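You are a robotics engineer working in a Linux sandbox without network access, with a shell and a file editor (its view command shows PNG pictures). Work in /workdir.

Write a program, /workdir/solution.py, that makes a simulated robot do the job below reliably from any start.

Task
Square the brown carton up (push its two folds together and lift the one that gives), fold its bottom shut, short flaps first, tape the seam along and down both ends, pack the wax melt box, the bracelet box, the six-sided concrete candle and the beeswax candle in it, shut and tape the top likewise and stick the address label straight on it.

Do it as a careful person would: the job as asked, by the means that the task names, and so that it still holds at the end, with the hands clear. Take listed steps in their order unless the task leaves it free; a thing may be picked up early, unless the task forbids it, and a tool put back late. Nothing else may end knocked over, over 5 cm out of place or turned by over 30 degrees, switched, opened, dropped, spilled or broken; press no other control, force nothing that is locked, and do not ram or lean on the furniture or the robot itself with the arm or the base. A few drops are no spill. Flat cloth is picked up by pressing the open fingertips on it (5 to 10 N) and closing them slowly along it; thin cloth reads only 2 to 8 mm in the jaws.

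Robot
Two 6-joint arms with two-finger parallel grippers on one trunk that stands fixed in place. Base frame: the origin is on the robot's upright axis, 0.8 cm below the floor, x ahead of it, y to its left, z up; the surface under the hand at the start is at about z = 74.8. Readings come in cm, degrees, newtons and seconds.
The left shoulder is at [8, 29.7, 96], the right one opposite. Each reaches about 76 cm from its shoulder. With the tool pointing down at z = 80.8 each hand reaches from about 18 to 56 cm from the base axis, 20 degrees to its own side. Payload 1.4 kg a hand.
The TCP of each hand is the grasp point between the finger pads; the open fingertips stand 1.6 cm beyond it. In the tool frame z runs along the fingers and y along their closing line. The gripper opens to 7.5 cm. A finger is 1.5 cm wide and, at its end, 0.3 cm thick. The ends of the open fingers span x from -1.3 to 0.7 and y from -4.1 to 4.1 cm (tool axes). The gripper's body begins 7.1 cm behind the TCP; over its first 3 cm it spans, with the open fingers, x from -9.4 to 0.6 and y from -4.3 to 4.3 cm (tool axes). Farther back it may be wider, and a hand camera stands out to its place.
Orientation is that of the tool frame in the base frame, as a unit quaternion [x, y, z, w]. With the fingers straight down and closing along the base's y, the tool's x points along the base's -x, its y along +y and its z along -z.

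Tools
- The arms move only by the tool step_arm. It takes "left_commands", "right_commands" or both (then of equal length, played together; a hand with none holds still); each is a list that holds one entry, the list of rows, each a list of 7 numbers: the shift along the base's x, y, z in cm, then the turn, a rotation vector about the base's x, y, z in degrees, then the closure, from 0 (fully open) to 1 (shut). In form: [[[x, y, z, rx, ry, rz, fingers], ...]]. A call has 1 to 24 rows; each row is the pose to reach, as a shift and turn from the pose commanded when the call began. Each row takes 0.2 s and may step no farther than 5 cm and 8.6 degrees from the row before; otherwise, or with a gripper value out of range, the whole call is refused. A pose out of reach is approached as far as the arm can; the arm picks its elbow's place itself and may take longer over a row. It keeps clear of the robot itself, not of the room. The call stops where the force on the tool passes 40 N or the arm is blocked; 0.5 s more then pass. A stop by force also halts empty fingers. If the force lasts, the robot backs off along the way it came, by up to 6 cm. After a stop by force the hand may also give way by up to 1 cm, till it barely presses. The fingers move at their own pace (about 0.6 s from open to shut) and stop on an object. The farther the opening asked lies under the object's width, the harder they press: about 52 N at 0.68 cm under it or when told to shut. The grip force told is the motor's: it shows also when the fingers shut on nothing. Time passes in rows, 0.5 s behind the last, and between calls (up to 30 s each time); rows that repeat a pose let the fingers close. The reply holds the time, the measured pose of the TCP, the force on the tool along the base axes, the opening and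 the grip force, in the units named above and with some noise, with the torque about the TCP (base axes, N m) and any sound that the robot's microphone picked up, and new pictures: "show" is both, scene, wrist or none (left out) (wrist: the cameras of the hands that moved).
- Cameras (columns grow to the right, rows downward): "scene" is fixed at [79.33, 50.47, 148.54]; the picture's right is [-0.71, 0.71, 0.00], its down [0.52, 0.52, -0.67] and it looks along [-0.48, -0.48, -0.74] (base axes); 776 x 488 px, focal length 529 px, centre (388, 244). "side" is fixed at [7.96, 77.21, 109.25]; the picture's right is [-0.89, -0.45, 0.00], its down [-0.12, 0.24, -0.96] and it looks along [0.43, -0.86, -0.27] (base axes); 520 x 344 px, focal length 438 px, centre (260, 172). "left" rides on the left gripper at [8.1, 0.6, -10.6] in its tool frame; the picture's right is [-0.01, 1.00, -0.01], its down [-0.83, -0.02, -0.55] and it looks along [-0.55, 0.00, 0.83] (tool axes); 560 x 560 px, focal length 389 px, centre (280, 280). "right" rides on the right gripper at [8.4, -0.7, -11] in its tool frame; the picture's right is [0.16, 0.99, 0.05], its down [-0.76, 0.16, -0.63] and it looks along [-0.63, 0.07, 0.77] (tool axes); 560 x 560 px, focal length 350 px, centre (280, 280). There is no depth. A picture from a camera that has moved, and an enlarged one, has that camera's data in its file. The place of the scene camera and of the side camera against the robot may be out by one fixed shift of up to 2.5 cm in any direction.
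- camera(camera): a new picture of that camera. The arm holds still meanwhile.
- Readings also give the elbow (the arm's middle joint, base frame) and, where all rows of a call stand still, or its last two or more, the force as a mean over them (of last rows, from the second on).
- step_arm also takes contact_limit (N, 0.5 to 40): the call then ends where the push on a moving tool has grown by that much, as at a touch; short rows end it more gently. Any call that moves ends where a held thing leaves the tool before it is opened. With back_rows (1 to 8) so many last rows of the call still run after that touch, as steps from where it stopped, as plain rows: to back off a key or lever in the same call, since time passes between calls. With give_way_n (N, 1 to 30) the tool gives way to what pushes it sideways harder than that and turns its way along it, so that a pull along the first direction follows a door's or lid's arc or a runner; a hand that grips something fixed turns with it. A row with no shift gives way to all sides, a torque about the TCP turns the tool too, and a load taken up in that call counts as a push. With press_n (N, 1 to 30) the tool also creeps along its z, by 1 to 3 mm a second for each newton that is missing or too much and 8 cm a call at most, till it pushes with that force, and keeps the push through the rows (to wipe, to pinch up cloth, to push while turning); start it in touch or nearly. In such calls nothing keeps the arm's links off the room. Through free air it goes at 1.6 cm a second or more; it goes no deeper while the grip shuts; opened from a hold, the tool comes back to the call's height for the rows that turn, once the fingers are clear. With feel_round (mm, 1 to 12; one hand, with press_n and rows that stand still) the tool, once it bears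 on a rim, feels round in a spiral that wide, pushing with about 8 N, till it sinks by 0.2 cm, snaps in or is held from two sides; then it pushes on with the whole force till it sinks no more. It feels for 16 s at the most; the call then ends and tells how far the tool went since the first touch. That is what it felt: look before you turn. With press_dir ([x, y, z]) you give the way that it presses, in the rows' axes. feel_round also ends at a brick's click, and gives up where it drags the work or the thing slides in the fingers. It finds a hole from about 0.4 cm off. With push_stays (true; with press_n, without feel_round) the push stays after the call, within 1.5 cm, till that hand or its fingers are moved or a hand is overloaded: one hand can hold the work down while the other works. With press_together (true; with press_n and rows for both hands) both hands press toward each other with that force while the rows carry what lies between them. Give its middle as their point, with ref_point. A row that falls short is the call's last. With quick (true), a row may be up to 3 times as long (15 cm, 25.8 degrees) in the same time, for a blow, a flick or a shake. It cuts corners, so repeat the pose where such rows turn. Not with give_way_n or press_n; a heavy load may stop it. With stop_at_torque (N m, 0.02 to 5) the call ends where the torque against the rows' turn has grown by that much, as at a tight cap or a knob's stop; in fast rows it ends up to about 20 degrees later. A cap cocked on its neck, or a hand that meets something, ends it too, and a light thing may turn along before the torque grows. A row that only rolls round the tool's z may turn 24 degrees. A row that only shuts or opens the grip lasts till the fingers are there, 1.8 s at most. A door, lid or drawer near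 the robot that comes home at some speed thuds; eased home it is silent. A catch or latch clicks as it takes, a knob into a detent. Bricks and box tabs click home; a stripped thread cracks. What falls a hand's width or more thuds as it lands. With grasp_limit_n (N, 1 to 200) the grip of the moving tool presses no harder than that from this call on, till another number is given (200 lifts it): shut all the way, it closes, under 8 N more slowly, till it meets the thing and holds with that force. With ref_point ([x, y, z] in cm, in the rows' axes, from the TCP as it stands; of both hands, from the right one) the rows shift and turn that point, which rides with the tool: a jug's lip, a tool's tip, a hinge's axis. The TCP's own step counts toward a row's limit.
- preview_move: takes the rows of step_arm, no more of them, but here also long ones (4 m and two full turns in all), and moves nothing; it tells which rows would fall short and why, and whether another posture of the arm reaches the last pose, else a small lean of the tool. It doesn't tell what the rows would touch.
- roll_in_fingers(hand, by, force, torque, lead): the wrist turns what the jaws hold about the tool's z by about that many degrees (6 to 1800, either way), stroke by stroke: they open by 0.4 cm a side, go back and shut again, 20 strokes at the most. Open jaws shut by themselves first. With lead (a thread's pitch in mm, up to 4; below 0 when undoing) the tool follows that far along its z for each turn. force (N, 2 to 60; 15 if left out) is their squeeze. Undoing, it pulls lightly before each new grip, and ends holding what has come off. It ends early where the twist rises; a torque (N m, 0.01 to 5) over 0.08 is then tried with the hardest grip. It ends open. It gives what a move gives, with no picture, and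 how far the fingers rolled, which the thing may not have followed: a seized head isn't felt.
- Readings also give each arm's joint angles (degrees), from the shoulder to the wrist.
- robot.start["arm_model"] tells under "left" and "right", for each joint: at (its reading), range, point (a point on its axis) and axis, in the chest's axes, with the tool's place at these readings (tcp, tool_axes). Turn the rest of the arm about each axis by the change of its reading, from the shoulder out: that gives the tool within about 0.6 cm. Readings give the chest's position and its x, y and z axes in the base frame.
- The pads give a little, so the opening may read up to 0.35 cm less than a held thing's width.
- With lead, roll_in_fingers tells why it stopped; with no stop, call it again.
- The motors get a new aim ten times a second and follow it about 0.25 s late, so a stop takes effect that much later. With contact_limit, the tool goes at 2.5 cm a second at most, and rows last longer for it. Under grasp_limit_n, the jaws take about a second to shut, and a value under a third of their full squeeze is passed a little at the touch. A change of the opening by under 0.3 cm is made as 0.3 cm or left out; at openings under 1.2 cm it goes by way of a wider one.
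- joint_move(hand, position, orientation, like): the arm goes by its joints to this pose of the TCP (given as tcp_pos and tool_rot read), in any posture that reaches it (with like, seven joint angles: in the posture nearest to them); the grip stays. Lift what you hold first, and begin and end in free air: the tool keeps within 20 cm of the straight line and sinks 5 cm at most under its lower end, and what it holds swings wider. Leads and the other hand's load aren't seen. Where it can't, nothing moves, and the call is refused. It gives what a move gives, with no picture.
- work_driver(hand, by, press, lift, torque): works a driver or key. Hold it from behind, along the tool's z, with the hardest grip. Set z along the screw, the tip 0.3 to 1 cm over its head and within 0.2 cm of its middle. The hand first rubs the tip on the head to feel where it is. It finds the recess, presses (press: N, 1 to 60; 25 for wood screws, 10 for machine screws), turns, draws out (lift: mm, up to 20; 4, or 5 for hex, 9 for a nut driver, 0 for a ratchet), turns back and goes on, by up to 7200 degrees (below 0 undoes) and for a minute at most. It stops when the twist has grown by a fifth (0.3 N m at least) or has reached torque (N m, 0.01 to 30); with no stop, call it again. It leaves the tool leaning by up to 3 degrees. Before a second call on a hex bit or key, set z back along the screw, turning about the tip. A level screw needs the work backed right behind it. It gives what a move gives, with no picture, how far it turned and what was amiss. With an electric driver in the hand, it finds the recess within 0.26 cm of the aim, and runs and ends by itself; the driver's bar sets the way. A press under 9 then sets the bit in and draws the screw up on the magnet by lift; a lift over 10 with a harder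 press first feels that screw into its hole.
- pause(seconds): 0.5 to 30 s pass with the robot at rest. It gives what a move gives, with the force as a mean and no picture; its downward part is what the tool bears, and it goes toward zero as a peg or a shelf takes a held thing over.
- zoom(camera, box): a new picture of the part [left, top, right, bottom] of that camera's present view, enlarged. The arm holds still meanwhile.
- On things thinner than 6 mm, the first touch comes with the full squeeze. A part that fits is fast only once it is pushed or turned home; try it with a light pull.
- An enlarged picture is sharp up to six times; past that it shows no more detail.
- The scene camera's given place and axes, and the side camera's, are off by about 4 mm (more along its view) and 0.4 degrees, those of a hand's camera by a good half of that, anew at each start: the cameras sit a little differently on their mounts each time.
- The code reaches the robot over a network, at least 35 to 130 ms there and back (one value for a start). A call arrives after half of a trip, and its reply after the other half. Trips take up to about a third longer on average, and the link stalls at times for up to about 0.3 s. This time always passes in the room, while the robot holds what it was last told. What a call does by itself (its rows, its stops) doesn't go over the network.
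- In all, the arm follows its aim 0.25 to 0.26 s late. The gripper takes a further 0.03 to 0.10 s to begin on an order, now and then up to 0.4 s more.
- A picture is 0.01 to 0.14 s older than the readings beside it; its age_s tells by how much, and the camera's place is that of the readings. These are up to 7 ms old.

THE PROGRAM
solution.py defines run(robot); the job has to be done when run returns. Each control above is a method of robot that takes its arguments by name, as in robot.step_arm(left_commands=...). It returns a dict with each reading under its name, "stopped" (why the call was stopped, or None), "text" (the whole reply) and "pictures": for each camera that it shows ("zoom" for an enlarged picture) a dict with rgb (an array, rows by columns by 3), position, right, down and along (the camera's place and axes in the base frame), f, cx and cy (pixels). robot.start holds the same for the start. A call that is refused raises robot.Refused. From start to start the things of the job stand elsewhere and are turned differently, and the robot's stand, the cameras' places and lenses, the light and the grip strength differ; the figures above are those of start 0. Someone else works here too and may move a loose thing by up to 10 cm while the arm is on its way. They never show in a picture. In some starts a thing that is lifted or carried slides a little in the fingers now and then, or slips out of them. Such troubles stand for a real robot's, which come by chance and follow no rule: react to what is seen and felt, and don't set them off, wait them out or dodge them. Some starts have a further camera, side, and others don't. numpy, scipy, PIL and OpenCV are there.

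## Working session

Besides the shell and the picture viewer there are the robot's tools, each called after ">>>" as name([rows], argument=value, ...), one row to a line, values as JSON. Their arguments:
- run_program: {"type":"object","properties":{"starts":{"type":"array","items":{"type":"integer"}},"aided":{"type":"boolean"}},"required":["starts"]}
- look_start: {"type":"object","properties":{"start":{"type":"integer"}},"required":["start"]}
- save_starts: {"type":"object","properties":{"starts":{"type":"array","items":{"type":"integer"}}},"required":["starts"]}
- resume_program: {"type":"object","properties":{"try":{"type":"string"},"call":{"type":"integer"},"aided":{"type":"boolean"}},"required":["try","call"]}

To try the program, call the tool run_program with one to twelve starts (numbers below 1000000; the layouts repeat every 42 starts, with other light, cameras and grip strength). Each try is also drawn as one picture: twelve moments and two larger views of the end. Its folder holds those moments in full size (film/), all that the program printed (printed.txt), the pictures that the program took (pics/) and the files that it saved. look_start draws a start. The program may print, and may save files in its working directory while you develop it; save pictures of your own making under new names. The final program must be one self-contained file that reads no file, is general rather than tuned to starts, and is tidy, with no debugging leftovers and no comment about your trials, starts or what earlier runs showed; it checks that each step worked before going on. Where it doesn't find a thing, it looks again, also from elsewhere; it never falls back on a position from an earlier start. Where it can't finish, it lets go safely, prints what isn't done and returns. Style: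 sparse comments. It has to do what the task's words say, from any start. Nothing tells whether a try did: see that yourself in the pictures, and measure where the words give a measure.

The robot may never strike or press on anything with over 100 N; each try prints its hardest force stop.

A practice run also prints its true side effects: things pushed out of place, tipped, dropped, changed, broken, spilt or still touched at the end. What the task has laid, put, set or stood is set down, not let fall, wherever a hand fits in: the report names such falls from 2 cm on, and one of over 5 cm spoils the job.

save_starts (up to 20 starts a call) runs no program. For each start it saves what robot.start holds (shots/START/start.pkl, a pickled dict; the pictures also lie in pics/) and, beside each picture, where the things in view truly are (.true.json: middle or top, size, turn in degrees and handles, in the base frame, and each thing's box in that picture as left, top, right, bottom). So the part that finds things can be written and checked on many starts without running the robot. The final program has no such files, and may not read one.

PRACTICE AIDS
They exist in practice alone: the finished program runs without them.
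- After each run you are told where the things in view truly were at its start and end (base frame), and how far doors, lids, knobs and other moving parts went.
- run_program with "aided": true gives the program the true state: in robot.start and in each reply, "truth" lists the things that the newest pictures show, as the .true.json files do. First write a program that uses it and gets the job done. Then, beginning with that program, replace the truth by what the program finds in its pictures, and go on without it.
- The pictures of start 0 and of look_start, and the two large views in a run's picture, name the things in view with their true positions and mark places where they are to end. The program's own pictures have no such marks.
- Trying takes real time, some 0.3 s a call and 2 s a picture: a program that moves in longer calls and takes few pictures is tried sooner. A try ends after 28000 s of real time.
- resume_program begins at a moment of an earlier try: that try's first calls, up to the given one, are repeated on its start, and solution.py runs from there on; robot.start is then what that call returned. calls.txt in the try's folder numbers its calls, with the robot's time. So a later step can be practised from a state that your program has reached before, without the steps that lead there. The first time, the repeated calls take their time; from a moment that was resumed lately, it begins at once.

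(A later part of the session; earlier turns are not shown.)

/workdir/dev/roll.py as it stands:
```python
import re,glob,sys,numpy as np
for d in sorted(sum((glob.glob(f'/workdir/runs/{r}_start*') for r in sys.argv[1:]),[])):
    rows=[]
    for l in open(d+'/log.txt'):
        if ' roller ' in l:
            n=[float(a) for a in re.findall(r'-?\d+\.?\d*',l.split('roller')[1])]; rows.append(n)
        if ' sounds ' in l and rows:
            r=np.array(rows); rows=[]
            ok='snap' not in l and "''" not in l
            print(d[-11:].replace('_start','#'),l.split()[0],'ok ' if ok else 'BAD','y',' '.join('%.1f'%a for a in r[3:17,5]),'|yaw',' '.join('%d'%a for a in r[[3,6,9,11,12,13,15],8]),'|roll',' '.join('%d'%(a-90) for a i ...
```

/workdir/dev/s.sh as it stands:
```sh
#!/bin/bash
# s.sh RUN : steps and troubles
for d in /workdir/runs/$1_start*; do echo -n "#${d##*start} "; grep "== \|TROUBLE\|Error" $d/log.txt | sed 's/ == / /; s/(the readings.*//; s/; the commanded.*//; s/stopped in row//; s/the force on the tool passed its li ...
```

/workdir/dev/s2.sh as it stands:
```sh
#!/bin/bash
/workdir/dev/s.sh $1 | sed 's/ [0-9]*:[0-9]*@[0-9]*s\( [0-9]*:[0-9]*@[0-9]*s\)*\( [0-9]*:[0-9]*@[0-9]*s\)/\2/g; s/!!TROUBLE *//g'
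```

>>> run_program(starts=[26,27,88,87,66,68,70,72,90,91,92,93], aided=true)

```text
start 26: the program ran to its end; ended at 1453 s after 696 calls; force stops 0; side effects: none; picture: runs/083_start26/film.png
truly, at the start (base frame, cm): brown carton middle [51.8, 7.4, 74.9], turned -106.0 degrees; wax melt box middle [72.4, 8.9, 76.0], turned -123.0 degrees; brown carton inside top [47.3, 8.8, 82.5], turned -106.0 degrees; bracelet box middle [58.7, 34.1, 76.2], turned -170.0 degrees; six-sided concrete candle middle [48.4, 37.4, 77.0], turned 168.0 degrees; beeswax candle middle [47.4, 46.5, 78.8], turned 3.0 degrees; address label middle [53.5, -44.6, 82.2], turned -105.0 degrees; brown carton back bottom flap middle [38.9, -4.4, 75.8], turned to 0.0 degrees (shut 90.0, open 0.0); brown carton back wall middle [47.7, -7.0, 75.8], turned to 178.0 degrees (shut 90.0, open 0.0); brown carton front bottom flap middle [43.0, 10.0, 74.9], turned to 0.0 degrees (shut 90.0, open 0.0); brown carton left bottom flap middle [44.3, 12.8, 75.5], turned to 0.0 degrees (shut 90.0, open 0.0); brown carton back top flap middle [56.4, -9.5, 75.8], turned to 0.0 degrees (shut 90.0, open 0.0); brown carton left wall middle [52.7, 10.3, 75.5], turned to 2.0 degrees (shut 90.0, open 0.0); brown carton front top flap middle [60.6, 4.9, 74.9], turned to 0.0 degrees (shut 90.0, open 0.0); brown carton left top flap middle [61.1, 7.9, 75.5], turned to 0.0 degrees (shut 90.0, open 0.0)
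truly, at the end (base frame, cm): brown carton middle [43.4, 5.2, 80.2], turned 34.0 degrees; wax melt box middle [53.3, 1.3, 76.7], turned -145.0 degrees; brown carton inside top [47.7, -1.2, 75.5], turned 34.0 degrees; bracelet box middle [53.6, 1.8, 79.4], turned -146.0 degrees; six-sided concrete candle middle [43.0, -6.4, 77.7], turned -175.0 degrees; beeswax candle middle [46.7, -0.7, 79.3], turned -135.0 degrees; address label middle [47.9, -4.4, 85.7], turned -57.0 degrees; label feeder middle [56.0, -45.2, 78.4], turned -105.0 degrees; brown carton left wall middle [38.9, -7.1, 80.2], turned to 88.6 degrees (shut 90.0, open 0.0); brown carton left top flap middle [42.1, -4.9, 85.1], turned to 90.0 degrees (shut 90.0, open 0.0)
truly, parts that move: brown carton back bottom flap turns from 90 (shut) to 0 (open) degrees: 0 at the start, -11.7 to 90.8 on the way, 90 at the end; brown carton back wall turns from 90 (shut) to 0 (open) degrees: 178 at the start, 46.5 to 178 on the way, 91.4 at the end; brown carton front bottom flap turns from 90 (shut) to 0 (open) degrees: 0 at the start, -0.2 to 90.6 on the way, 90 at the end; brown carton left bottom flap turns from 90 (shut) to 0 (open) degrees: 0 at the start, 0 to 152.9 on the way, 89.7 at the end; brown carton back top flap turns from 90 (shut) to 0 (open) degrees: 0 at the start, -6.6 to 90.3 on the way, 90.3 at the end; brown carton left wall turns from 90 (shut) to 0 (open) degrees: 2 at the start, 2 to 133.5 on the way, 88.6 at the end; brown carton front top flap turns from 90 (shut) to 0 (open) degrees: 0 at the start, -8.2 to 90.3 on the way, 90.2 at the end; brown carton left top flap turns from 90 (shut) to 0 (open) degrees: 0 at the start, -115.6 to 102.3 on the way, 90 at the end
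cpu 100 s, 347 MB

start 27: the program ran to its end; ended at 1317 s after 652 calls; force stops 0; side effects: none; picture: runs/083_start27/film.png
truly, at the start (base frame, cm): brown carton middle [38.3, 5.1, 74.2], turned -98.0 degrees; wax melt box middle [57.2, -0.5, 75.3], turned 13.0 degrees; brown carton inside top [33.6, 5.7, 81.8], turned -98.0 degrees; bracelet box middle [50.2, 20.3, 75.5], turned -119.0 degrees; six-sided concrete candle middle [38.6, 39.3, 76.3], turned 176.0 degrees; beeswax candle middle [37.9, 28.3, 78.1], turned -151.0 degrees; address label middle [44.6, -47.2, 81.5], turned -96.0 degrees; brown carton back bottom flap middle [27.2, -8.5, 75.1], turned to 0.0 degrees (shut 90.0, open 0.0); brown carton back wall middle [36.3, -9.8, 75.1], turned to 178.0 degrees (shut 90.0, open 0.0); brown carton left bottom flap middle [30.1, 9.2, 74.8], turned to 0.0 degrees (shut 90.0, open 0.0); brown carton left wall middle [38.7, 8.0, 74.8], turned to 2.0 degrees (shut 90.0, open 0.0); brown carton front bottom flap middle [29.3, 6.3, 74.2], turned to 0.0 degrees (shut 90.0, open 0.0); brown carton back top flap middle [45.3, -11.0, 75.1], turned to 0.0 degrees (shut 90.0, open 0.0); brown carton right top flap middle [44.5, -14.0, 74.4], turned to -0.0 degrees (shut 90.0, open 0.0); brown carton left top flap middle [47.4, 6.9, 74.8], turned to 0.0 degrees (shut 90.0, open 0.0); red tape gun middle [38.6, -32.0, 76.9], turned 9.0 degrees
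truly, at the end (base frame, cm): brown carton middle [45.3, 6.9, 79.5], turned 39.0 degrees; wax melt box middle [54.7, 4.7, 76.0], turned -139.0 degrees; brown carton inside top [50.1, 0.9, 74.8], turned 39.0 degrees; bracelet box middle [55.1, 4.3, 79.0], turned 38.0 degrees; six-sided concrete candle middle [45.5, -4.5, 77.0], turned -170.0 degrees; beeswax candle middle [48.2, 1.5, 78.6], turned -120.0 degrees; address label middle [51.1, -2.1, 85.0], turned -50.0 degrees; red tape gun middle [38.6, -32.4, 76.9], turned 8.0 degrees; label feeder middle [47.2, -47.5, 77.7], turned -96.0 degrees
truly, parts that move: brown carton back bottom flap turns from 90 (shut) to 0 (open) degrees: 0 at the start, -13 to 91 on the way, 90 at the end; brown carton back wall turns from 90 (shut) to 0 (open) degrees: 178 at the start, 45 to 178 on the way, 90.5 at the end; brown carton left bottom flap turns from 90 (shut) to 0 (open) degrees: 0 at the start, 0 to 150.2 on the way, 89.7 at the end; brown carton left wall turns from 90 (shut) to 0 (open) degrees: 2 at the start, 2 to 135 on the way, 89.5 at the end; brown carton front bottom flap turns from 90 (shut) to 0 (open) degrees: 0 at the start, 0 to 90.8 on the way, 90 at the end; brown carton back top flap turns from 90 (shut) to 0 (open) degrees: 0 at the start, -2.3 to 90.3 on the way, 90.3 at the end; brown carton right top flap turns from 90 (shut) to 0 (open) degrees: -0 at the start, -105.7 to 97.3 on the way, 90 at the end; brown carton left top flap turns from 90 (shut) to 0 (open) degrees: 0 at the start, -109.3 to 100.5 on the way, 90 at the end
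cpu 111 s, 347 MB

start 88: the program ran to its end; ended at 1359 s after 681 calls; force stops 0; side effects: none; picture: runs/083_start88/film.png
truly, at the start (base frame, cm): brown carton middle [32.8, -1.2, 73.5], turned -21.0 degrees; wax melt box middle [56.1, 17.3, 74.7], turned -142.0 degrees; brown carton inside top [31.2, -5.6, 81.2], turned -21.0 degrees; bracelet box middle [40.9, 39.7, 74.9], turned 81.0 degrees; six-sided concrete candle middle [35.9, 27.2, 75.6], turned 175.0 degrees; beeswax candle middle [43.7, 21.1, 77.4], turned -52.0 degrees; address label middle [58.9, -39.5, 80.9], turned -96.0 degrees; brown carton left bottom flap middle [26.9, -8.2, 74.2], turned to 0.0 degrees (shut 90.0, open 0.0); brown carton front bottom flap middle [29.6, -9.7, 73.5], turned to 0.0 degrees (shut 90.0, open 0.0); brown carton left wall middle [30.0, -0.1, 74.2], turned to 2.0 degrees (shut 90.0, open 0.0); brown carton left top flap middle [33.2, 8.1, 74.2], turned to 0.0 degrees (shut 90.0, open 0.0); brown carton back bottom flap middle [43.6, -15.0, 74.4], turned to 0.0 degrees (shut 90.0, open 0.0); brown carton front top flap middle [36.1, 7.4, 73.5], turned to 0.0 degrees (shut 90.0, open 0.0); brown carton back wall middle [46.8, -6.5, 74.4], turned to 178.0 degrees (shut 90.0, open 0.0); brown carton right bottom flap middle [46.5, -15.7, 73.8], turned to -0.0 degrees (shut 90.0, open 0.0); red tape gun middle [39.9, -28.6, 76.2], turned -52.0 degrees
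truly, at the end (base frame, cm): brown carton middle [44.3, 5.5, 78.8], turned 35.0 degrees; wax melt box middle [54.2, 2.0, 75.4], turned -145.0 degrees; brown carton inside top [48.7, -0.8, 74.1], turned 35.0 degrees; bracelet box middle [54.3, 2.6, 78.3], turned 37.0 degrees; six-sided concrete candle middle [43.5, -5.9, 76.4], turned 125.0 degrees; beeswax candle middle [46.6, 0.3, 77.9], turned 166.0 degrees; address label middle [48.8, -4.6, 84.3], turned -55.0 degrees; red tape gun middle [39.9, -28.6, 76.2], turned -54.0 degrees; label feeder middle [61.5, -39.8, 77.1], turned -96.0 degrees; brown carton left wall middle [40.1, -6.8, 78.8], turned to 88.7 degrees (shut 90.0, open 0.0); brown carton left top flap middle [43.2, -4.6, 83.8], turned to 90.0 degrees (shut 90.0, open 0.0)
truly, parts that move: brown carton left bottom flap turns from 90 (shut) to 0 (open) degrees: 0 at the start, 0 to 154.9 on the way, 89.7 at the end; brown carton front bottom flap turns from 90 (shut) to 0 (open) degrees: 0 at the start, 0 to 90.6 on the way, 90 at the end; brown carton left wall turns from 90 (shut) to 0 (open) degrees: 2 at the start, 2 to 132.4 on the way, 88.7 at the end; brown carton left top flap turns from 90 (shut) to 0 (open) degrees: 0 at the start, -116.2 to 100.4 on the way, 90 at the end; brown carton back bottom flap turns from 90 (shut) to 0 (open) degrees: 0 at the start, -13 to 90.8 on the way, 90 at the end; brown carton front top flap turns from 90 (shut) to 0 (open) degrees: 0 at the start, -3.1 to 90.3 on the way, 90.3 at the end; brown carton back wall turns from 90 (shut) to 0 (open) degrees: 178 at the start, 47.6 to 178 on the way, 91.3 at the end; brown carton right bottom flap turns from 90 (shut) to 0 (open) degrees: -0 at the start,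 -0.1 to 155.1 on the way, 89.7 at the end
cpu 105 s, 361 MB

start 87: the program ran to its end; ended at 1507 s after 793 calls; force stops 0; side effects: none; picture: runs/083_start87/film.png
truly, at the start (base frame, cm): brown carton middle [47.7, -0.6, 75.1], turned -71.0 degrees; wax melt box middle [69.7, 29.7, 76.1], turned -103.0 degrees; brown carton inside top [43.3, -2.1, 82.8], turned -71.0 degrees; bracelet box middle [57.2, 24.9, 76.3], turned -77.0 degrees; six-sided concrete candle middle [45.3, 20.7, 77.1], turned 20.0 degrees; beeswax candle middle [41.3, 43.5, 78.8], turned 4.0 degrees; address label middle [72.1, -48.9, 82.4], turned -95.0 degrees; brown carton front bottom flap middle [39.1, -3.5, 75.1], turned to 0.0 degrees (shut 90.0, open 0.0); brown carton left bottom flap middle [38.5, -0.5, 75.8], turned to 0.0 degrees (shut 90.0, open 0.0); brown carton back bottom flap middle [43.9, -17.7, 76.0], turned to 0.3 degrees (shut 90.0, open 0.0); brown carton right bottom flap middle [45.2, -20.4, 75.3], turned to -0.0 degrees (shut 90.0, open 0.0); brown carton left wall middle [46.8, 2.3, 75.8], turned to 2.0 degrees (shut 90.0, open 0.0); brown carton back wall middle [52.5, -14.8, 76.0], turned to 178.0 degrees (shut 90.0, open 0.0); brown carton right wall middle [53.5, -17.6, 75.3], turned to 2.0 degrees (shut 90.0, open 0.0); brown carton left top flap middle [55.1, 5.1, 75.8], turned to 0.0 degrees (shut 90.0, open 0.0); brown carton front top flap middle [56.4, 2.4, 75.1], turned to 0.0 degrees (shut 90.0, open 0.0)
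truly, at the end (base frame, cm): brown carton middle [43.4, 5.7, 80.4], turned 36.0 degrees; wax melt box middle [52.7, 3.0, 76.9], turned 36.0 degrees; brown carton inside top [47.8, -0.5, 75.7], turned 36.0 degrees; bracelet box middle [53.2, 2.9, 79.5], turned -144.0 degrees; six-sided concrete candle middle [43.0, -5.9, 77.8], turned 66.0 degrees; beeswax candle middle [46.6, -0.5, 79.3], turned -135.0 degrees; address label middle [48.0, -4.5, 85.9], turned -54.0 degrees
truly, parts that move: brown carton front bottom flap turns from 90 (shut) to 0 (open) degrees: 0 at the start, 0 to 90.8 on the way, 90 at the end; brown carton left bottom flap turns from 90 (shut) to 0 (open) degrees: 0 at the start, 0 to 150 on the way, 89.7 at the end; brown carton back bottom flap turns from 90 (shut) to 0 (open) degrees: 0.3 at the start, -12.9 to 90.9 on the way, 90 at the end; brown carton right bottom flap turns from 90 (shut) to 0 (open) degrees: -0 at the start, -0 to 155.9 on the way, 89.7 at the end; brown carton left wall turns from 90 (shut) to 0 (open) degrees: 2 at the start, 2 to 132.7 on the way, 90.1 at the end; brown carton back wall turns from 90 (shut) to 0 (open) degrees: 178 at the start, 47.3 to 178 on the way, 89.9 at the end; brown carton right wall turns from 90 (shut) to 0 (open) degrees: 2 at the start, 2 to 132.7 on the way, 90.1 at the end; brown carton left top flap turns from 90 (shut) to 0 (open) degrees: 0 at the start, -112.9 to 99.5 on the way, 89.9 at the end
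cpu 111 s, 347 MB

start 66: the program ran to its end; ended at 1384 s after 680 calls; force stops 0; side effects: none; picture: runs/083_start66/film.png
truly, at the start (base frame, cm): brown carton middle [48.4, 2.7, 74.3], turned -87.0 degrees; wax melt box middle [50.1, 20.7, 75.3], turned 47.0 degrees; brown carton inside top [43.7, 2.5, 81.9], turned -87.0 degrees; bracelet box middle [64.0, 27.3, 75.5], turned 81.0 degrees; six-sided concrete candle middle [43.8, 30.6, 76.4], turned 15.0 degrees; beeswax candle middle [39.2, 18.1, 78.1], turned 165.0 degrees; address label middle [55.6, -49.4, 81.6], turned -98.0 degrees; brown carton back bottom flap middle [39.9, -12.6, 75.2], turned to 0.0 degrees (shut 90.0, open 0.0); brown carton front bottom flap middle [39.3, 2.3, 74.3], turned to 0.0 degrees (shut 90.0, open 0.0); brown carton left bottom flap middle [39.5, 5.4, 74.9], turned to 0.0 degrees (shut 90.0, open 0.0); brown carton right bottom flap middle [40.4, -15.6, 74.5], turned to -0.0 degrees (shut 90.0, open 0.0); brown carton back wall middle [49.0, -12.2, 75.2], turned to 178.0 degrees (shut 90.0, open 0.0); brown carton left wall middle [48.2, 5.7, 74.9], turned to 2.0 degrees (shut 90.0, open 0.0); brown carton right wall middle [49.2, -15.3, 74.5], turned to 2.0 degrees (shut 90.0, open 0.0); brown carton back top flap middle [58.2, -11.8, 75.2], turned to 0.0 degrees (shut 90.0, open 0.0); brown carton front top flap middle [57.5, 3.1, 74.3], turned to 0.0 degrees (shut 90.0, open 0.0)
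truly, at the end (base frame, cm): brown carton middle [44.5, 6.4, 79.6], turned 34.0 degrees; wax melt box middle [53.9, 3.6, 76.1], turned -145.0 degrees; brown carton inside top [48.8, 0.1, 74.9], turned 34.0 degrees; bracelet box middle [54.5, 3.6, 78.8], turned -146.0 degrees; six-sided concrete candle middle [43.9, -5.2, 77.1], turned 4.0 degrees; beeswax candle middle [47.3, 0.8, 78.7], turned -170.0 degrees; address label middle [49.0, -3.2, 85.1], turned -56.0 degrees; red tape gun middle [50.2, -30.5, 77.0], turned -17.0 degrees; label feeder middle [58.2, -49.8, 77.8], turned -98.0 degrees
truly, parts that move: brown carton back bottom flap turns from 90 (shut) to 0 (open) degrees: 0 at the start, -12.2 to 90.8 on the way, 90 at the end; brown carton front bottom flap turns from 90 (shut) to 0 (open) degrees: 0 at the start, -0.3 to 90.6 on the way, 90 at the end; brown carton left bottom flap turns from 90 (shut) to 0 (open) degrees: 0 at the start, 0 to 151.4 on the way, 89.7 at the end; brown carton right bottom flap turns from 90 (shut) to 0 (open) degrees: -0 at the start, -0 to 150 on the way, 89.7 at the end; brown carton back wall turns from 90 (shut) to 0 (open) degrees: 178 at the start, 45 to 178 on the way, 90.6 at the end; brown carton left wall turns from 90 (shut) to 0 (open) degrees: 2 at the start, 2 to 135 on the way, 89.4 at the end; brown carton right wall turns from 90 (shut) to 0 (open) degrees: 2 at the start, 2 to 135 on the way, 89.4 at the end; brown carton back top flap turns from 90 (shut) to 0 (open) degrees: 0 at the start, -2.7 to 90.3 on the way, 90.3 at the end
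cpu 127 s, 347 MB

start 68: the program ran to its end; ended at 1329 s after 667 calls; force stops 0; side effects: none; picture: runs/083_start68/film.png
truly, at the start (base frame, cm): brown carton middle [51.8, 7.4, 74.9], turned -106.0 degrees; wax melt box middle [72.4, 8.9, 76.0], turned -123.0 degrees; brown carton inside top [47.3, 8.8, 82.5], turned -106.0 degrees; bracelet box middle [58.7, 34.1, 76.2], turned -170.0 degrees; six-sided concrete candle middle [48.4, 37.4, 77.0], turned 168.0 degrees; beeswax candle middle [47.4, 46.5, 78.8], turned 3.0 degrees; address label middle [53.5, -44.6, 82.2], turned -105.0 degrees; brown carton back bottom flap middle [38.9, -4.4, 75.8], turned to 0.0 degrees (shut 90.0, open 0.0); brown carton right bottom flap middle [38.4, -7.4, 75.1], turned to -0.0 degrees (shut 90.0, open 0.0); brown carton back wall middle [47.7, -7.0, 75.8], turned to 178.0 degrees (shut 90.0, open 0.0); brown carton right wall middle [46.8, -9.9, 75.1], turned to 2.0 degrees (shut 90.0, open 0.0); brown carton front bottom flap middle [43.0, 10.0, 74.9], turned to 0.0 degrees (shut 90.0, open 0.0); brown carton left bottom flap middle [44.3, 12.8, 75.5], turned to 0.0 degrees (shut 90.0, open 0.0); brown carton right top flap middle [55.2, -12.3, 75.1], turned to -0.0 degrees (shut 90.0, open 0.0); brown carton back top flap middle [56.4, -9.5, 75.8], turned to 0.0 degrees (shut 90.0, open 0.0); brown carton left wall middle [52.7, 10.3, 75.5], turned to 2.0 degrees (shut 90.0, open 0.0)
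truly, at the end (base frame, cm): brown carton middle [44.4, 5.1, 80.2], turned 32.0 degrees; wax melt box middle [54.0, 1.7, 76.7], turned 32.0 degrees; brown carton inside top [48.4, -1.5, 75.5], turned 32.0 degrees; bracelet box middle [54.2, 1.5, 79.4], turned 31.0 degrees; six-sided concrete candle middle [43.6, -6.5, 77.7], turned -121.0 degrees; beeswax candle middle [47.5, -1.2, 79.3], turned -129.0 degrees; address label middle [48.5, -5.0, 85.7], turned -58.0 degrees; label feeder middle [56.0, -45.2, 78.4], turned -105.0 degrees; brown carton left wall middle [39.5, -7.0, 80.2], turned to 88.8 degrees (shut 90.0, open 0.0); brown carton left top flap middle [42.7, -5.0, 85.1], turned to 90.0 degrees (shut 90.0, open 0.0)
truly, parts that move: brown carton back bottom flap turns from 90 (shut) to 0 (open) degrees: 0 at the start, -12.2 to 90.7 on the way, 90 at the end; brown carton right bottom flap turns from 90 (shut) to 0 (open) degrees: -0 at the start, -0 to 153.8 on the way, 89.7 at the end; brown carton back wall turns from 90 (shut) to 0 (open) degrees: 178 at the start, 49.5 to 178 on the way, 91.2 at the end; brown carton right wall turns from 90 (shut) to 0 (open) degrees: 2 at the start, 2 to 130.5 on the way, 88.8 at the end; brown carton front bottom flap turns from 90 (shut) to 0 (open) degrees: 0 at the start, -1.5 to 90.6 on the way, 90 at the end; brown carton left bottom flap turns from 90 (shut) to 0 (open) degrees: 0 at the start, 0 to 151.7 on the way, 89.7 at the end; brown carton right top flap turns from 90 (shut) to 0 (open) degrees: -0 at the start, -110.4 to 98.6 on the way, 90 at the end; brown carton back top flap turns from 90 (shut) to 0 (open) degrees: 0 at the start, -6.5 to 90.3 on the way, 90.3 at the end
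cpu 100 s, 346 MB

start 70: the program ran to its end; ended at 1613 s after 780 calls; force stops 0; side effects: none; picture: runs/083_start70/film.png
truly, at the start (base frame, cm): brown carton middle [42.0, 3.9, 73.4], turned -100.0 degrees; wax melt box middle [55.5, 19.2, 74.6], turned 23.0 degrees; brown carton inside top [37.3, 4.7, 81.1], turned -100.0 degrees; bracelet box middle [60.4, 35.7, 74.8], turned 122.0 degrees; six-sided concrete candle middle [44.0, 31.8, 75.3], turned 170.0 degrees; beeswax candle middle [36.9, 41.0, 76.9], turned -49.0 degrees; address label middle [52.4, -47.3, 80.8], turned -91.0 degrees; brown carton back bottom flap middle [30.3, -9.2, 74.3], turned to 0.0 degrees (shut 90.0, open 0.0); brown carton right bottom flap middle [30.1, -12.2, 73.7], turned to -0.0 degrees (shut 90.0, open 0.0); brown carton front bottom flap middle [33.0, 5.5, 73.4], turned to 0.0 degrees (shut 90.0, open 0.0); brown carton back wall middle [39.3, -10.9, 74.3], turned to 178.0 degrees (shut 90.0, open 0.0); brown carton left bottom flap middle [33.9, 8.4, 74.1], turned to 0.0 degrees (shut 90.0, open 0.0); brown carton right wall middle [38.7, -13.9, 73.7], turned to 2.0 degrees (shut 90.0, open 0.0); brown carton left wall middle [42.5, 6.8, 74.1], turned to 2.0 degrees (shut 90.0, open 0.0); brown carton back top flap middle [48.3, -12.5, 74.3], turned to 0.0 degrees (shut 90.0, open 0.0); brown carton right top flap middle [47.3, -15.4, 73.7], turned to -0.0 degrees (shut 90.0, open 0.0)
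truly, at the end (base frame, cm): brown carton middle [44.0, 5.7, 78.7], turned 36.0 degrees; wax melt box middle [53.3, 3.4, 75.3], turned -143.0 degrees; brown carton inside top [48.6, -0.5, 74.0], turned 36.0 degrees; bracelet box middle [53.5, 4.0, 78.1], turned 36.0 degrees; six-sided concrete candle middle [43.4, -6.3, 76.0], turned 126.0 degrees; beeswax candle middle [46.9, -0.4, 77.4], turned -24.0 degrees; address label middle [48.6, -3.8, 84.3], turned -53.0 degrees; red tape gun middle [45.8, -32.4, 76.2], turned 17.0 degrees; label feeder middle [55.0, -47.3, 77.0], turned -91.0 degrees; brown carton left wall middle [40.0, -6.8, 78.7], turned to 89.8 degrees (shut 90.0, open 0.0); brown carton left top flap middle [43.0, -4.6, 83.7], turned to 89.8 degrees (shut 90.0, open 0.0)
truly, parts that move: brown carton back bottom flap turns from 90 (shut) to 0 (open) degrees: 0 at the start, -12.7 to 90.6 on the way, 90 at the end; brown carton right bottom flap turns from 90 (shut) to 0 (open) degrees: -0 at the start, -0 to 147.7 on the way, 89.7 at the end; brown carton front bottom flap turns from 90 (shut) to 0 (open) degrees: 0 at the start, 0 to 90.6 on the way, 90 at the end; brown carton back wall turns from 90 (shut) to 0 (open) degrees: 178 at the start, 45 to 178 on the way, 90.2 at the end; brown carton left bottom flap turns from 90 (shut) to 0 (open) degrees: 0 at the start, 0 to 148.2 on the way, 89.7 at the end; brown carton right wall turns from 90 (shut) to 0 (open) degrees: 2 at the start, 2 to 135 on the way, 89.8 at the end; brown carton left wall turns from 90 (shut) to 0 (open) degrees: 2 at the start, 2 to 135 on the way, 89.8 at the end; brown carton back top flap turns from 90 (shut) to 0 (open) degrees: 0 at the start, -2.4 to 90.3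 on the way, 90.1 at the end
cpu 167 s, 347 MB

start 72: the program ran to its end; ended at 1227 s after 620 calls; force stops 0; side effects: none; picture: runs/083_start72/film.png
truly, at the start (base frame, cm): brown carton middle [34.2, 6.5, 74.8], turned -74.0 degrees; wax melt box middle [33.6, 42.3, 75.9], turned 24.0 degrees; brown carton inside top [29.7, 5.2, 82.5], turned -74.0 degrees; bracelet box middle [42.3, 27.0, 76.1], turned -84.0 degrees; six-sided concrete candle middle [20.8, 41.1, 76.6], turned -131.0 degrees; beeswax candle middle [27.6, 19.0, 78.2], turned -36.0 degrees; address label middle [60.0, -30.5, 82.2], turned -82.0 degrees; brown carton back bottom flap middle [29.6, -10.4, 75.7], turned to 0.0 degrees (shut 90.0, open 0.0); brown carton front bottom flap middle [25.5, 4.0, 74.8], turned to 0.0 degrees (shut 90.0, open 0.0); brown carton left bottom flap middle [25.0, 7.0, 75.5], turned to 0.0 degrees (shut 90.0, open 0.0); brown carton right bottom flap middle [30.8, -13.2, 75.1], turned to -0.0 degrees (shut 90.0, open 0.0); brown carton back wall middle [38.4, -7.9, 75.7], turned to 178.0 degrees (shut 90.0, open 0.0); brown carton left wall middle [33.4, 9.4, 75.5], turned to 2.0 degrees (shut 90.0, open 0.0); brown carton right wall middle [39.2, -10.8, 75.1], turned to 2.0 degrees (shut 90.0, open 0.0); brown carton left top flap middle [41.8, 11.8, 75.5], turned to 0.0 degrees (shut 90.0, open 0.0); brown carton back top flap middle [47.2, -5.4, 75.7], turned to 0.0 degrees (shut 90.0, open 0.0)
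truly, at the end (base frame, cm): brown carton middle [41.8, 5.7, 80.1], turned 36.0 degrees; wax melt box middle [51.0, 3.4, 76.6], turned -144.0 degrees; brown carton inside top [46.2, -0.5, 75.4], turned 36.0 degrees; bracelet box middle [51.4, 3.5, 79.3], turned 36.0 degrees; six-sided concrete candle middle [41.7, -6.6, 77.4], turned -114.0 degrees; beeswax candle middle [44.2, -0.3, 78.7], turned -10.0 degrees; address label middle [46.6, -4.5, 85.6], turned -55.0 degrees; red tape gun middle [39.7, -32.0, 77.5], turned -20.0 degrees; brown carton left wall middle [37.7, -6.7, 80.1], turned to 88.5 degrees (shut 90.0, open 0.0); brown carton left top flap middle [40.7, -4.4, 85.1], turned to 89.9 degrees (shut 90.0, open 0.0); label feeder middle [62.6, -30.2, 78.4], turned -82.0 degrees
truly, parts that move: brown carton back bottom flap turns from 90 (shut) to 0 (open) degrees: 0 at the start, -12.1 to 90.7 on the way, 90 at the end; brown carton front bottom flap turns from 90 (shut) to 0 (open) degrees: 0 at the start, -2.1 to 90.5 on the way, 90 at the end; brown carton left bottom flap turns from 90 (shut) to 0 (open) degrees: 0 at the start, 0 to 147.4 on the way, 89.7 at the end; brown carton right bottom flap turns from 90 (shut) to 0 (open) degrees: -0 at the start, -0 to 157.9 on the way, 89.7 at the end; brown carton back wall turns from 90 (shut) to 0 (open) degrees: 178 at the start, 50.1 to 178 on the way, 91.5 at the end; brown carton left wall turns from 90 (shut) to 0 (open) degrees: 2 at the start, 2 to 129.9 on the way, 88.5 at the end; brown carton right wall turns from 90 (shut) to 0 (open) degrees: 2 at the start, 2 to 129.9 on the way, 88.5 at the end; brown carton left top flap turns from 90 (shut) to 0 (open) degrees: 0 at the start, -109.1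 to 100.1 on the way, 89.9 at the end
cpu 91 s, 347 MB

start 90: the program ran to its end; ended at 1247 s after 608 calls; force stops 0; side effects: none; picture: runs/083_start90/film.png
truly, at the start (base frame, cm): brown carton middle [53.4, 17.7, 74.9], turned -100.0 degrees; wax melt box middle [59.7, 49.2, 76.1], turned -142.0 degrees; brown carton inside top [48.7, 18.5, 82.5], turned -100.0 degrees; bracelet box middle [45.2, 54.6, 76.3], turned -43.0 degrees; six-sided concrete candle middle [54.9, 34.6, 76.7], turned -73.0 degrees; beeswax candle middle [36.1, 41.5, 78.2], turned -71.0 degrees; address label middle [63.5, -34.0, 82.2], turned -105.0 degrees; brown carton back bottom flap middle [41.9, 4.5, 75.8], turned to 0.0 degrees (shut 90.0, open 0.0); brown carton back wall middle [50.9, 3.0, 75.8], turned to 178.0 degrees (shut 90.0, open 0.0); brown carton front bottom flap middle [44.4, 19.3, 74.9], turned to 0.0 degrees (shut 90.0, open 0.0); brown carton left bottom flap middle [45.3, 22.2, 75.5], turned to 0.0 degrees (shut 90.0, open 0.0); brown carton back top flap middle [59.9, 1.4, 75.8], turned to 0.0 degrees (shut 90.0, open 0.0); red tape gun middle [55.9, -17.5, 77.6], turned 45.0 degrees; brown carton left wall middle [53.9, 20.7, 75.5], turned to 2.0 degrees (shut 90.0, open 0.0); brown carton front top flap middle [62.4, 16.2, 74.9], turned to 0.0 degrees (shut 90.0, open 0.0)
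truly, at the end (base frame, cm): brown carton middle [44.1, 5.6, 80.2], turned 36.0 degrees; wax melt box middle [53.6, 1.9, 76.8], turned 35.0 degrees; brown carton inside top [48.6, -0.6, 75.5], turned 36.0 degrees; bracelet box middle [53.8, 1.9, 79.8], turned 35.0 degrees; six-sided concrete candle middle [43.3, -6.2, 77.4], turned -114.0 degrees; beeswax candle middle [47.0, -0.5, 78.7], turned -35.0 degrees; address label middle [48.7, -4.0, 85.7], turned -56.0 degrees; brown carton left wall middle [39.9, -6.9, 80.2], turned to 90.3 degrees (shut 90.0, open 0.0); brown carton left top flap middle [43.0, -4.7, 85.1], turned to 90.0 degrees (shut 90.0, open 0.0)
truly, parts that move: brown carton back bottom flap turns from 90 (shut) to 0 (open) degrees: 0 at the start, -12.6 to 90.8 on the way, 90 at the end; brown carton back wall turns from 90 (shut) to 0 (open) degrees: 178 at the start, 45 to 178 on the way, 89.7 at the end; brown carton front bottom flap turns from 90 (shut) to 0 (open) degrees: 0 at the start, 0 to 90.7 on the way, 90 at the end; brown carton left bottom flap turns from 90 (shut) to 0 (open) degrees: 0 at the start, 0 to 152.6 on the way, 89.7 at the end; brown carton back top flap turns from 90 (shut) to 0 (open) degrees: 0 at the start, -5.7 to 90.3 on the way, 90.3 at the end; brown carton left wall turns from 90 (shut) to 0 (open) degrees: 2 at the start, 2 to 135 on the way, 90.3 at the end; brown carton front top flap turns from 90 (shut) to 0 (open) degrees: 0 at the start, -2.3 to 90.3 on the way, 90.2 at the end; brown carton left top flap turns from 90 (shut) to 0 (open) degrees: 0 at the start, -111.4 to 99.9 on the way, 90 at the end
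cpu 90 s, 347 MB

start 91: the program ran to its end; ended at 1344 s after 665 calls; force stops 0; side effects: none; picture: runs/083_start91/film.png
truly, at the start (base frame, cm): brown carton middle [41.2, -6.8, 73.7], turned -97.0 degrees; wax melt box middle [49.4, 15.3, 74.8], turned -158.0 degrees; brown carton inside top [36.6, -6.2, 81.3], turned -97.0 degrees; bracelet box middle [58.8, 25.4, 75.0], turned -169.0 degrees; six-sided concrete candle middle [41.3, 35.5, 75.6], turned 102.0 degrees; beeswax candle middle [34.5, 12.2, 77.2], turned 71.0 degrees; address label middle [30.6, -59.2, 81.0], turned -122.0 degrees; brown carton back bottom flap middle [30.3, -20.6, 74.6], turned to 0.0 degrees (shut 90.0, open 0.0); brown carton front bottom flap middle [32.2, -5.7, 73.7], turned to 0.0 degrees (shut 90.0, open 0.0); brown carton right bottom flap middle [30.3, -23.6, 73.9], turned to -0.0 degrees (shut 90.0, open 0.0); brown carton left bottom flap middle [33.0, -2.8, 74.3], turned to 0.0 degrees (shut 90.0, open 0.0); brown carton back wall middle [39.3, -21.7, 74.6], turned to 178.0 degrees (shut 90.0, open 0.0); brown carton right wall middle [39.0, -24.7, 73.9], turned to 2.0 degrees (shut 90.0, open 0.0); brown carton left wall middle [41.6, -3.9, 74.3], turned to 2.0 degrees (shut 90.0, open 0.0); brown carton back top flap middle [48.4, -22.9, 74.6], turned to 0.0 degrees (shut 90.0, open 0.0); brown carton front top flap middle [50.3, -8.0, 73.7], turned to 0.0 degrees (shut 90.0, open 0.0)
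truly, at the end (base frame, cm): brown carton middle [42.2, 4.7, 79.0], turned 35.0 degrees; wax melt box middle [51.6, 2.4, 75.5], turned 36.0 degrees; brown carton inside top [46.6, -1.6, 74.3], turned 35.0 degrees; bracelet box middle [51.5, 2.3, 78.4], turned -144.0 degrees; six-sided concrete candle middle [41.6, -6.8, 76.3], turned 124.0 degrees; beeswax candle middle [44.9, -0.8, 77.7], turned 100.0 degrees; address label middle [47.4, -5.1, 84.5], turned -55.0 degrees; red tape gun middle [43.0, -40.5, 76.4], turned -12.0 degrees; label feeder middle [32.8, -60.6, 77.2], turned -122.0 degrees; brown carton left wall middle [38.0, -7.7, 79.0], turned to 88.9 degrees (shut 90.0, open 0.0); brown carton left top flap middle [41.1, -5.4, 83.9], turned to 90.0 degrees (shut 90.0, open 0.0)
truly, parts that move: brown carton back bottom flap turns from 90 (shut) to 0 (open) degrees: 0 at the start, -11.9 to 90.7 on the way, 90 at the end; brown carton front bottom flap turns from 90 (shut) to 0 (open) degrees: 0 at the start, -2.8 to 90.6 on the way, 90 at the end; brown carton right bottom flap turns from 90 (shut) to 0 (open) degrees: -0 at the start, -0 to 154 on the way, 89.7 at the end; brown carton left bottom flap turns from 90 (shut) to 0 (open) degrees: 0 at the start, 0 to 150.6 on the way, 89.7 at the end; brown carton back wall turns from 90 (shut) to 0 (open) degrees: 178 at the start, 48.3 to 178 on the way, 91.1 at the end; brown carton right wall turns from 90 (shut) to 0 (open) degrees: 2 at the start, 2 to 131.7 on the way, 88.9 at the end; brown carton left wall turns from 90 (shut) to 0 (open) degrees: 2 at the start, 2 to 131.7 on the way, 88.9 at the end; brown carton back top flap turns from 90 (shut) to 0 (open) degrees: 0 at the start, -1.4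 to 90.3 on the way, 90.3 at the end
cpu 98 s, 347 MB

start 92: the program ran to its end; ended at 1332 s after 652 calls; force stops 1, the hardest at 40 N; side effects: none; picture: runs/083_start92/film.png
truly, at the start (base frame, cm): brown carton middle [48.3, 11.8, 75.0], turned -90.0 degrees; wax melt box middle [50.5, 42.8, 76.1], turned -143.0 degrees; brown carton inside top [43.5, 11.7, 82.7], turned -90.0 degrees; bracelet box middle [42.1, 31.2, 76.3], turned 163.0 degrees; six-sided concrete candle middle [53.7, 30.1, 77.1], turned 91.0 degrees; beeswax candle middle [26.6, 33.5, 78.9], turned 109.0 degrees; address label middle [56.5, -45.3, 82.3], turned -107.0 degrees; brown carton back bottom flap middle [39.2, -3.3, 75.9], turned to 0.0 degrees (shut 90.0, open 0.0); brown carton right bottom flap middle [39.5, -6.3, 75.3], turned to -0.0 degrees (shut 90.0, open 0.0); brown carton front bottom flap middle [39.1, 11.7, 75.0], turned to 0.0 degrees (shut 90.0, open 0.0); brown carton back wall middle [48.3, -3.2, 75.9], turned to 178.0 degrees (shut 90.0, open 0.0); brown carton right wall middle [48.3, -6.3, 75.3], turned to 2.0 degrees (shut 90.0, open 0.0); brown carton left bottom flap middle [39.5, 14.8, 75.7], turned to 0.0 degrees (shut 90.0, open 0.0); brown carton left wall middle [48.3, 14.8, 75.7], turned to 2.0 degrees (shut 90.0, open 0.0); red tape gun middle [49.9, -22.8, 77.7], turned 5.0 degrees; brown carton back top flap middle [57.4, -3.2, 75.9], turned to 0.0 degrees (shut 90.0, open 0.0)
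truly, at the end (base frame, cm): brown carton middle [42.1, 5.6, 80.3], turned 31.0 degrees; wax melt box middle [52.0, 1.7, 76.8], turned 31.0 degrees; brown carton inside top [46.1, -0.9, 75.6], turned 31.0 degrees; bracelet box middle [52.2, 1.7, 79.6], turned 31.0 degrees; six-sided concrete candle middle [40.9, -5.7, 77.8], turned -179.0 degrees; beeswax candle middle [45.0, -0.3, 79.4], turned 141.0 degrees; address label middle [46.3, -4.1, 85.8], turned -58.0 degrees; label feeder middle [59.0, -46.1, 78.6], turned -107.0 degrees; red tape gun middle [50.3, -23.0, 77.7], turned 3.0 degrees; brown carton left wall middle [37.1, -6.4, 80.3], turned to 88.8 degrees (shut 90.0, open 0.0); brown carton left top flap middle [40.3, -4.4, 85.2], turned to 90.0 degrees (shut 90.0, open 0.0)
truly, parts that move: brown carton back bottom flap turns from 90 (shut) to 0 (open) degrees: 0 at the start, -13.3 to 90.8 on the way, 90 at the end; brown carton right bottom flap turns from 90 (shut) to 0 (open) degrees: -0 at the start, -0 to 155.7 on the way, 89.7 at the end; brown carton front bottom flap turns from 90 (shut) to 0 (open) degrees: 0 at the start, -1.8 to 90.6 on the way, 90 at the end; brown carton back wall turns from 90 (shut) to 0 (open) degrees: 178 at the start, 48.2 to 178 on the way, 91.2 at the end; brown carton right wall turns from 90 (shut) to 0 (open) degrees: 2 at the start, 2 to 131.8 on the way, 88.8 at the end; brown carton left bottom flap turns from 90 (shut) to 0 (open) degrees: 0 at the start, 0 to 151 on the way, 89.7 at the end; brown carton left wall turns from 90 (shut) to 0 (open) degrees: 2 at the start, 2 to 131.8 on the way, 88.8 at the end; brown carton back top flap turns from 90 (shut) to 0 (open) degrees: 0 at the start, -6.8 to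 90.3 on the way, 90.3 at the end
cpu 95 s, 347 MB

start 93: the program ran to its end; ended at 1292 s after 664 calls; force stops 0; side effects: none; picture: runs/083_start93/film.png
truly, at the start (base frame, cm): brown carton middle [43.0, 7.0, 74.9], turned -70.0 degrees; wax melt box middle [62.6, 1.8, 76.1], turned -70.0 degrees; brown carton inside top [38.5, 5.4, 82.6], turned -70.0 degrees; bracelet box middle [53.8, 33.3, 76.3], turned 1.0 degrees; six-sided concrete candle middle [37.2, 28.0, 76.9], turned -33.0 degrees; beeswax candle middle [49.3, 48.1, 78.5], turned -72.0 degrees; address label middle [59.9, -46.1, 82.2], turned -49.0 degrees; brown carton back bottom flap middle [39.5, -10.2, 75.8], turned to 0.0 degrees (shut 90.0, open 0.0); brown carton front bottom flap middle [34.4, 3.9, 74.9], turned to 0.0 degrees (shut 90.0, open 0.0); brown carton right bottom flap middle [40.9, -12.9, 75.1], turned to -0.0 degrees (shut 90.0, open 0.0); brown carton left wall middle [41.9, 9.8, 75.5], turned to 2.0 degrees (shut 90.0, open 0.0); brown carton left bottom flap middle [33.7, 6.8, 75.5], turned to 0.0 degrees (shut 90.0, open 0.0); brown carton left top flap middle [50.2, 12.8, 75.5], turned to 0.0 degrees (shut 90.0, open 0.0); brown carton back wall middle [48.1, -7.1, 75.8], turned to 178.0 degrees (shut 90.0, open 0.0); brown carton front top flap middle [51.6, 10.1, 74.9], turned to 0.0 degrees (shut 90.0, open 0.0); red tape gun middle [50.5, -25.9, 77.6], turned 37.0 degrees
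truly, at the end (base frame, cm): brown carton middle [44.1, 5.8, 80.2], turned 34.0 degrees; wax melt box middle [53.7, 2.2, 76.8], turned 34.0 degrees; brown carton inside top [48.4, -0.5, 75.5], turned 34.0 degrees; bracelet box middle [53.6, 2.6, 79.7], turned -146.0 degrees; six-sided concrete candle middle [43.1, -5.5, 77.6], turned -55.0 degrees; beeswax candle middle [46.6, 0.0, 79.1], turned -165.0 degrees; address label middle [48.1, -4.6, 85.7], turned -56.0 degrees; red tape gun middle [50.9, -25.8, 77.6], turned 37.0 degrees; label feeder middle [61.9, -44.3, 78.5], turned -49.0 degrees; brown carton left wall middle [39.6, -6.5, 80.2], turned to 89.3 degrees (shut 90.0, open 0.0); brown carton left top flap middle [42.8, -4.4, 85.1], turned to 90.0 degrees (shut 90.0, open 0.0)
truly, parts that move: brown carton back bottom flap turns from 90 (shut) to 0 (open) degrees: 0 at the start, -11.4 to 90.9 on the way, 90 at the end; brown carton front bottom flap turns from 90 (shut) to 0 (open) degrees: 0 at the start, -0.1 to 90.7 on the way, 90 at the end; brown carton right bottom flap turns from 90 (shut) to 0 (open) degrees: -0 at the start, -0 to 151.8 on the way, 89.7 at the end; brown carton left wall turns from 90 (shut) to 0 (open) degrees: 2 at the start, 2 to 135 on the way, 89.3 at the end; brown carton left bottom flap turns from 90 (shut) to 0 (open) degrees: 0 at the start, 0 to 155.3 on the way, 89.7 at the end; brown carton left top flap turns from 90 (shut) to 0 (open) degrees: 0 at the start, -109.9 to 98.8 on the way, 90 at the end; brown carton back wall turns from 90 (shut) to 0 (open) degrees: 178 at the start, 45 to 178 on the way, 90.7 at the end; brown carton front top flap turns from 90 (shut) to 0 (open) degrees: 0 at the start, -1.4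 to 90.3 on the way, 90.2 at the end
cpu 99 s, 346 MB
```

```bash
cd /workdir; cp -r src /tmp/src_083; dev/s2.sh 083; python3 dev/roll.py 083; cat runs/083_start*/log.txt | grep " down " | awk '{printf "%.1f\n",$4}' | sort -n | uniq -c | tr '\n' ' '; grep -c coax: runs/083_start*/log.txt | tr '\n' ' '
```

```text
#26 1:42@85s [97 199s the wax melt box could not be picked up] 17:679@1425s 
#27 7:263@537s [296 601s 9 (right hand): the arm was blocked] 8:317@629s [322 649s the carton has slipped from the fingertips] 17:634@1289s 
#66 10:375@786s [418 867s the bracelet box does not get down to its place] 17:663@1362s 
#68 17:649@1301s 
#70 2:78@139s [304 599s the carton does not stay square] 17:762@1586s 
#72 17:602@1202s 
#87 7:317@610s [356 684s the tape did not run off in one piece] 17:769@1472s 
#88 17:657@1325s 
#90 17:590@1216s 
#91 17:647@1320s 
#92 14:498@1023s [502 1030s 4 (left hand):  40 N ] 17:634@1304s 
#93 17:647@1270s 
083#26 327 ok  y -0.1 -0.6 -0.2 0.6 0.2 0.0 0.2 0.0 -0.3 -0.3 -0.7 -0.8 -1.1 -1.0 |yaw -15 -5 3 3 4 3 1 |roll 0 1 2 2 |z 0.1 1.0 1.0 0.8 x9 7.8
083#26 630 ok  y -0.3 -0.5 -0.3 0.1 0.3 0.0 0.0 -0.0 -0.2 0.4 -0.1 -0.2 -0.4 -0.2 |yaw -16 -4 4 3 4 3 1 |roll 0 2 2 2 |z 0.3 1.0 0.9 0.9 x9 7.9
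083#27 585 ok  y 0.8 0.8 1.0 1.5 1.3 1.6 1.5 1.4 0.2 -0.0 -0.5 -1.0 -1.5 -1.4 |yaw -16 -7 5 4 5 4 2 |roll -1 3 3 3 |z 0.3 1.0 0.8 0.8 x9 7.2
083#66 317 ok  y -0.3 -0.7 -0.6 0.1 0.1 0.3 0.1 -0.4 -0.6 -0.4 -0.7 -1.0 -1.1 -0.9 |yaw -15 -6 3 2 3 2 0 |roll 0 2 2 2 |z 0.5 1.1 1.0 0.9 x9 7.3
083#66 614 ok  y 0.1 -0.1 -0.0 0.6 0.8 0.3 0.2 0.2 0.1 0.3 -0.1 -0.5 -0.6 -0.6 |yaw -15 -4 4 4 5 4 2 |roll 0 2 2 2 |z 0.3 0.9 1.0 0.9 x9 7.4
083#68 287 ok  y -0.2 -0.6 -0.6 0.1 -0.0 0.0 -0.2 -0.5 -0.8 -0.6 -0.7 -0.9 -1.2 -1.0 |yaw -16 -7 3 2 2 2 0 |roll -1 2 1 1 |z 0.3 1.1 0.9 1.0 x9 7.4
083#68 601 ok  y -0.0 -0.3 -0.4 0.0 0.7 0.1 -0.1 -0.1 -0.1 0.0 -0.1 -0.2 -0.6 -0.5 |yaw -16 -5 3 3 3 3 1 |roll 0 2 2 2 |z 0.3 0.9 1.0 0.9 x9 7.6
083#70 443 ok  y -0.3 -0.7 -0.7 0.1 -0.0 -0.3 -0.4 -0.4 -0.5 -0.5 -0.8 -1.0 -1.1 -1.0 |yaw -15 -4 3 3 4 3 1 |roll 0 2 2 2 |z 0.6 1.0 1.0 0.9 x9 7.7
083#70 712 ok  y -0.3 -0.6 -0.5 0.1 -0.4 -0.3 -0.4 -0.4 -0.4 -0.4 -0.5 -0.6 -0.9 -0.8 |yaw -16 -5 2 2 2 2 1 |roll -1 1 2 2 |z 0.5 1.0 1.0 1.1 x9 7.9
083#72 274 ok  y -0.2 -0.4 -0.4 0.1 0.2 0.3 0.2 -0.0 -0.1 0.1 -0.1 -0.3 -0.6 -0.4 |yaw -14 -4 4 4 4 3 1 |roll 1 3 3 2 |z 0.4 1.0 1.0 1.1 x9 7.5
083#72 550 ok  y 0.1 -0.2 0.0 0.6 0.8 0.5 0.3 0.3 0.3 0.5 0.2 -0.1 -0.1 0.0 |yaw -15 -3 5 4 5 4 2 |roll 0 3 3 3 |z 0.4 1.0 1.1 0.9 x9 7.6
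083#87 356 BAD y -1.1 -1.4 -1.0 -0.8 -1.1 -0.6 -0.8 -0.8 -0.8 -0.9 -1.1 -1.3 -1.7 -1.5 |yaw -19 -7 1 1 1 1 -1 |roll -2 1 1 1 |z 0.4 1.1 0.9 1.0 x9 7.9
083#87 416 ok  y 0.8 0.4 0.5 1.2 1.1 0.9 1.0 0.8 0.2 0.3 0.1 -0.3 -0.3 -0.1 |yaw -14 -3 5 4 4 3 1 |roll 1 4 3 3 |z 0.6 1.0 1.1 0.9 x9 7.6
083#87 719 ok  y -1.1 -1.1 -1.2 -0.7 -0.7 -0.9 -0.9 -1.0 -1.0 -0.8 -1.2 -1.4 -1.6 -1.4 |yaw -18 -6 2 1 2 1 -1 |roll -1 2 1 2 |z 0.4 1.0 0.9 0.9 x9 7.7
083#88 309 ok  y -0.3 -0.3 -0.5 -0.0 -0.1 0.1 0.3 0.1 -0.2 -0.4 -0.7 -0.8 -1.1 -0.9 |yaw -15 -4 4 4 4 3 1 |roll 0 3 3 3 |z 0.6 0.8 1.0 1.0 x9 7.7
083#88 607 ok  y -0.2 -0.4 -0.2 0.1 0.3 0.1 -0.1 -0.2 -0.2 -0.2 -0.5 -0.8 -1.1 -0.9 |yaw -14 -3 5 5 5 4 2 |roll 0 3 3 3 |z 0.3 1.1 1.1 1.0 x9 7.8
083#90 256 ok  y -0.5 -0.7 -0.6 -0.3 -0.4 0.2 0.0 -0.4 -1.0 -0.8 -1.0 -1.2 -1.2 -1.2 |yaw -18 -7 2 1 1 1 -1 |roll -1 2 1 2 |z 0.5 0.8 0.9 0.7 x9 7.6
083#90 540 ok  y -0.1 -0.5 -0.5 0.2 -0.2 0.2 0.1 -0.3 -0.3 -0.2 -0.5 -0.5 -0.9 -0.9 |yaw -16 -5 3 2 3 2 1 |roll -1 2 2 2 |z 0.3 0.9 1.0 1.0 x9 7.4
083#91 326 ok  y -0.0 -0.3 -0.3 0.4 0.2 0.5 0.4 0.3 -0.1 0.2 -0.1 -0.3 -0.3 -0.2 |yaw -15 -4 3 2 3 2 1 |roll 0 2 1 1 |z 0.4 0.9 1.0 1.1 x9 7.4
083#91 595 ok  y 0.0 -0.3 -0.1 0.4 0.5 0.3 0.2 0.1 0.2 0.3 0.1 -0.2 -0.3 -0.2 |yaw -15 -4 4 3 3 3 1 |roll 0 2 2 2 |z 0.3 0.9 1.0 0.9 x9 7.7
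083#92 256 ok  y 0.3 -0.3 -0.3 0.2 0.0 0.2 0.1 -0.1 -0.3 -0.3 -0.5 -0.8 -0.9 -0.9 |yaw -14 -4 3 3 3 3 1 |roll 0 2 2 2 |z 0.4 1.1 1.0 0.9 x9 7.5
083#92 583 ok  y -0.5 0.6 -0.0 0.1 -0.2 -0.3 0.1 0.6 0.1 -0.0 -0.0 -0.2 0.0 -0.3 |yaw -1 -14 -4 4 4 4 4 |roll -2 1 2 2 |z -4.9 -4.0 -1.9 0.4 x9 11.5
083#93 286 ok  y -0.1 -0.3 -0.2 0.8 0.2 0.4 0.4 -0.1 -0.5 -0.4 -0.8 -1.1 -1.1 -1.0 |yaw -14 -2 5 4 5 4 2 |roll 0 3 2 2 |z 0.3 0.8 0.8 0.7 x9 7.5
083#93 595 ok  y 0.1 -0.1 -0.4 0.4 0.0 0.5 0.4 -0.0 0.1 -0.2 -0.2 -0.4 -0.8 -0.7 |yaw -14 -3 4 5 5 5 3 |roll 0 3 2 3 |z 0.4 0.9 1.1 1.0 x9 7.5
      9 -0.1      11 -0.0      20 0.0      39 0.1      40 0.2      20 0.3       3 0.4       1 0.5       1 0.7 runs/083_start26/log.txt:14 runs/083_start27/log.txt:0 runs/083_start66/log.txt:2 runs/083_start68/log.txt:12 runs/083_start70/log.txt:0 runs/083_start72/log.txt:0 runs/083_start87/log.txt:4 runs/083_start88/log.txt:0 runs/083_start90/log.txt:0 runs/083_start91/log.txt:0 runs/083_start92/log.txt:0 runs/083_start93/log.txt:2 
```

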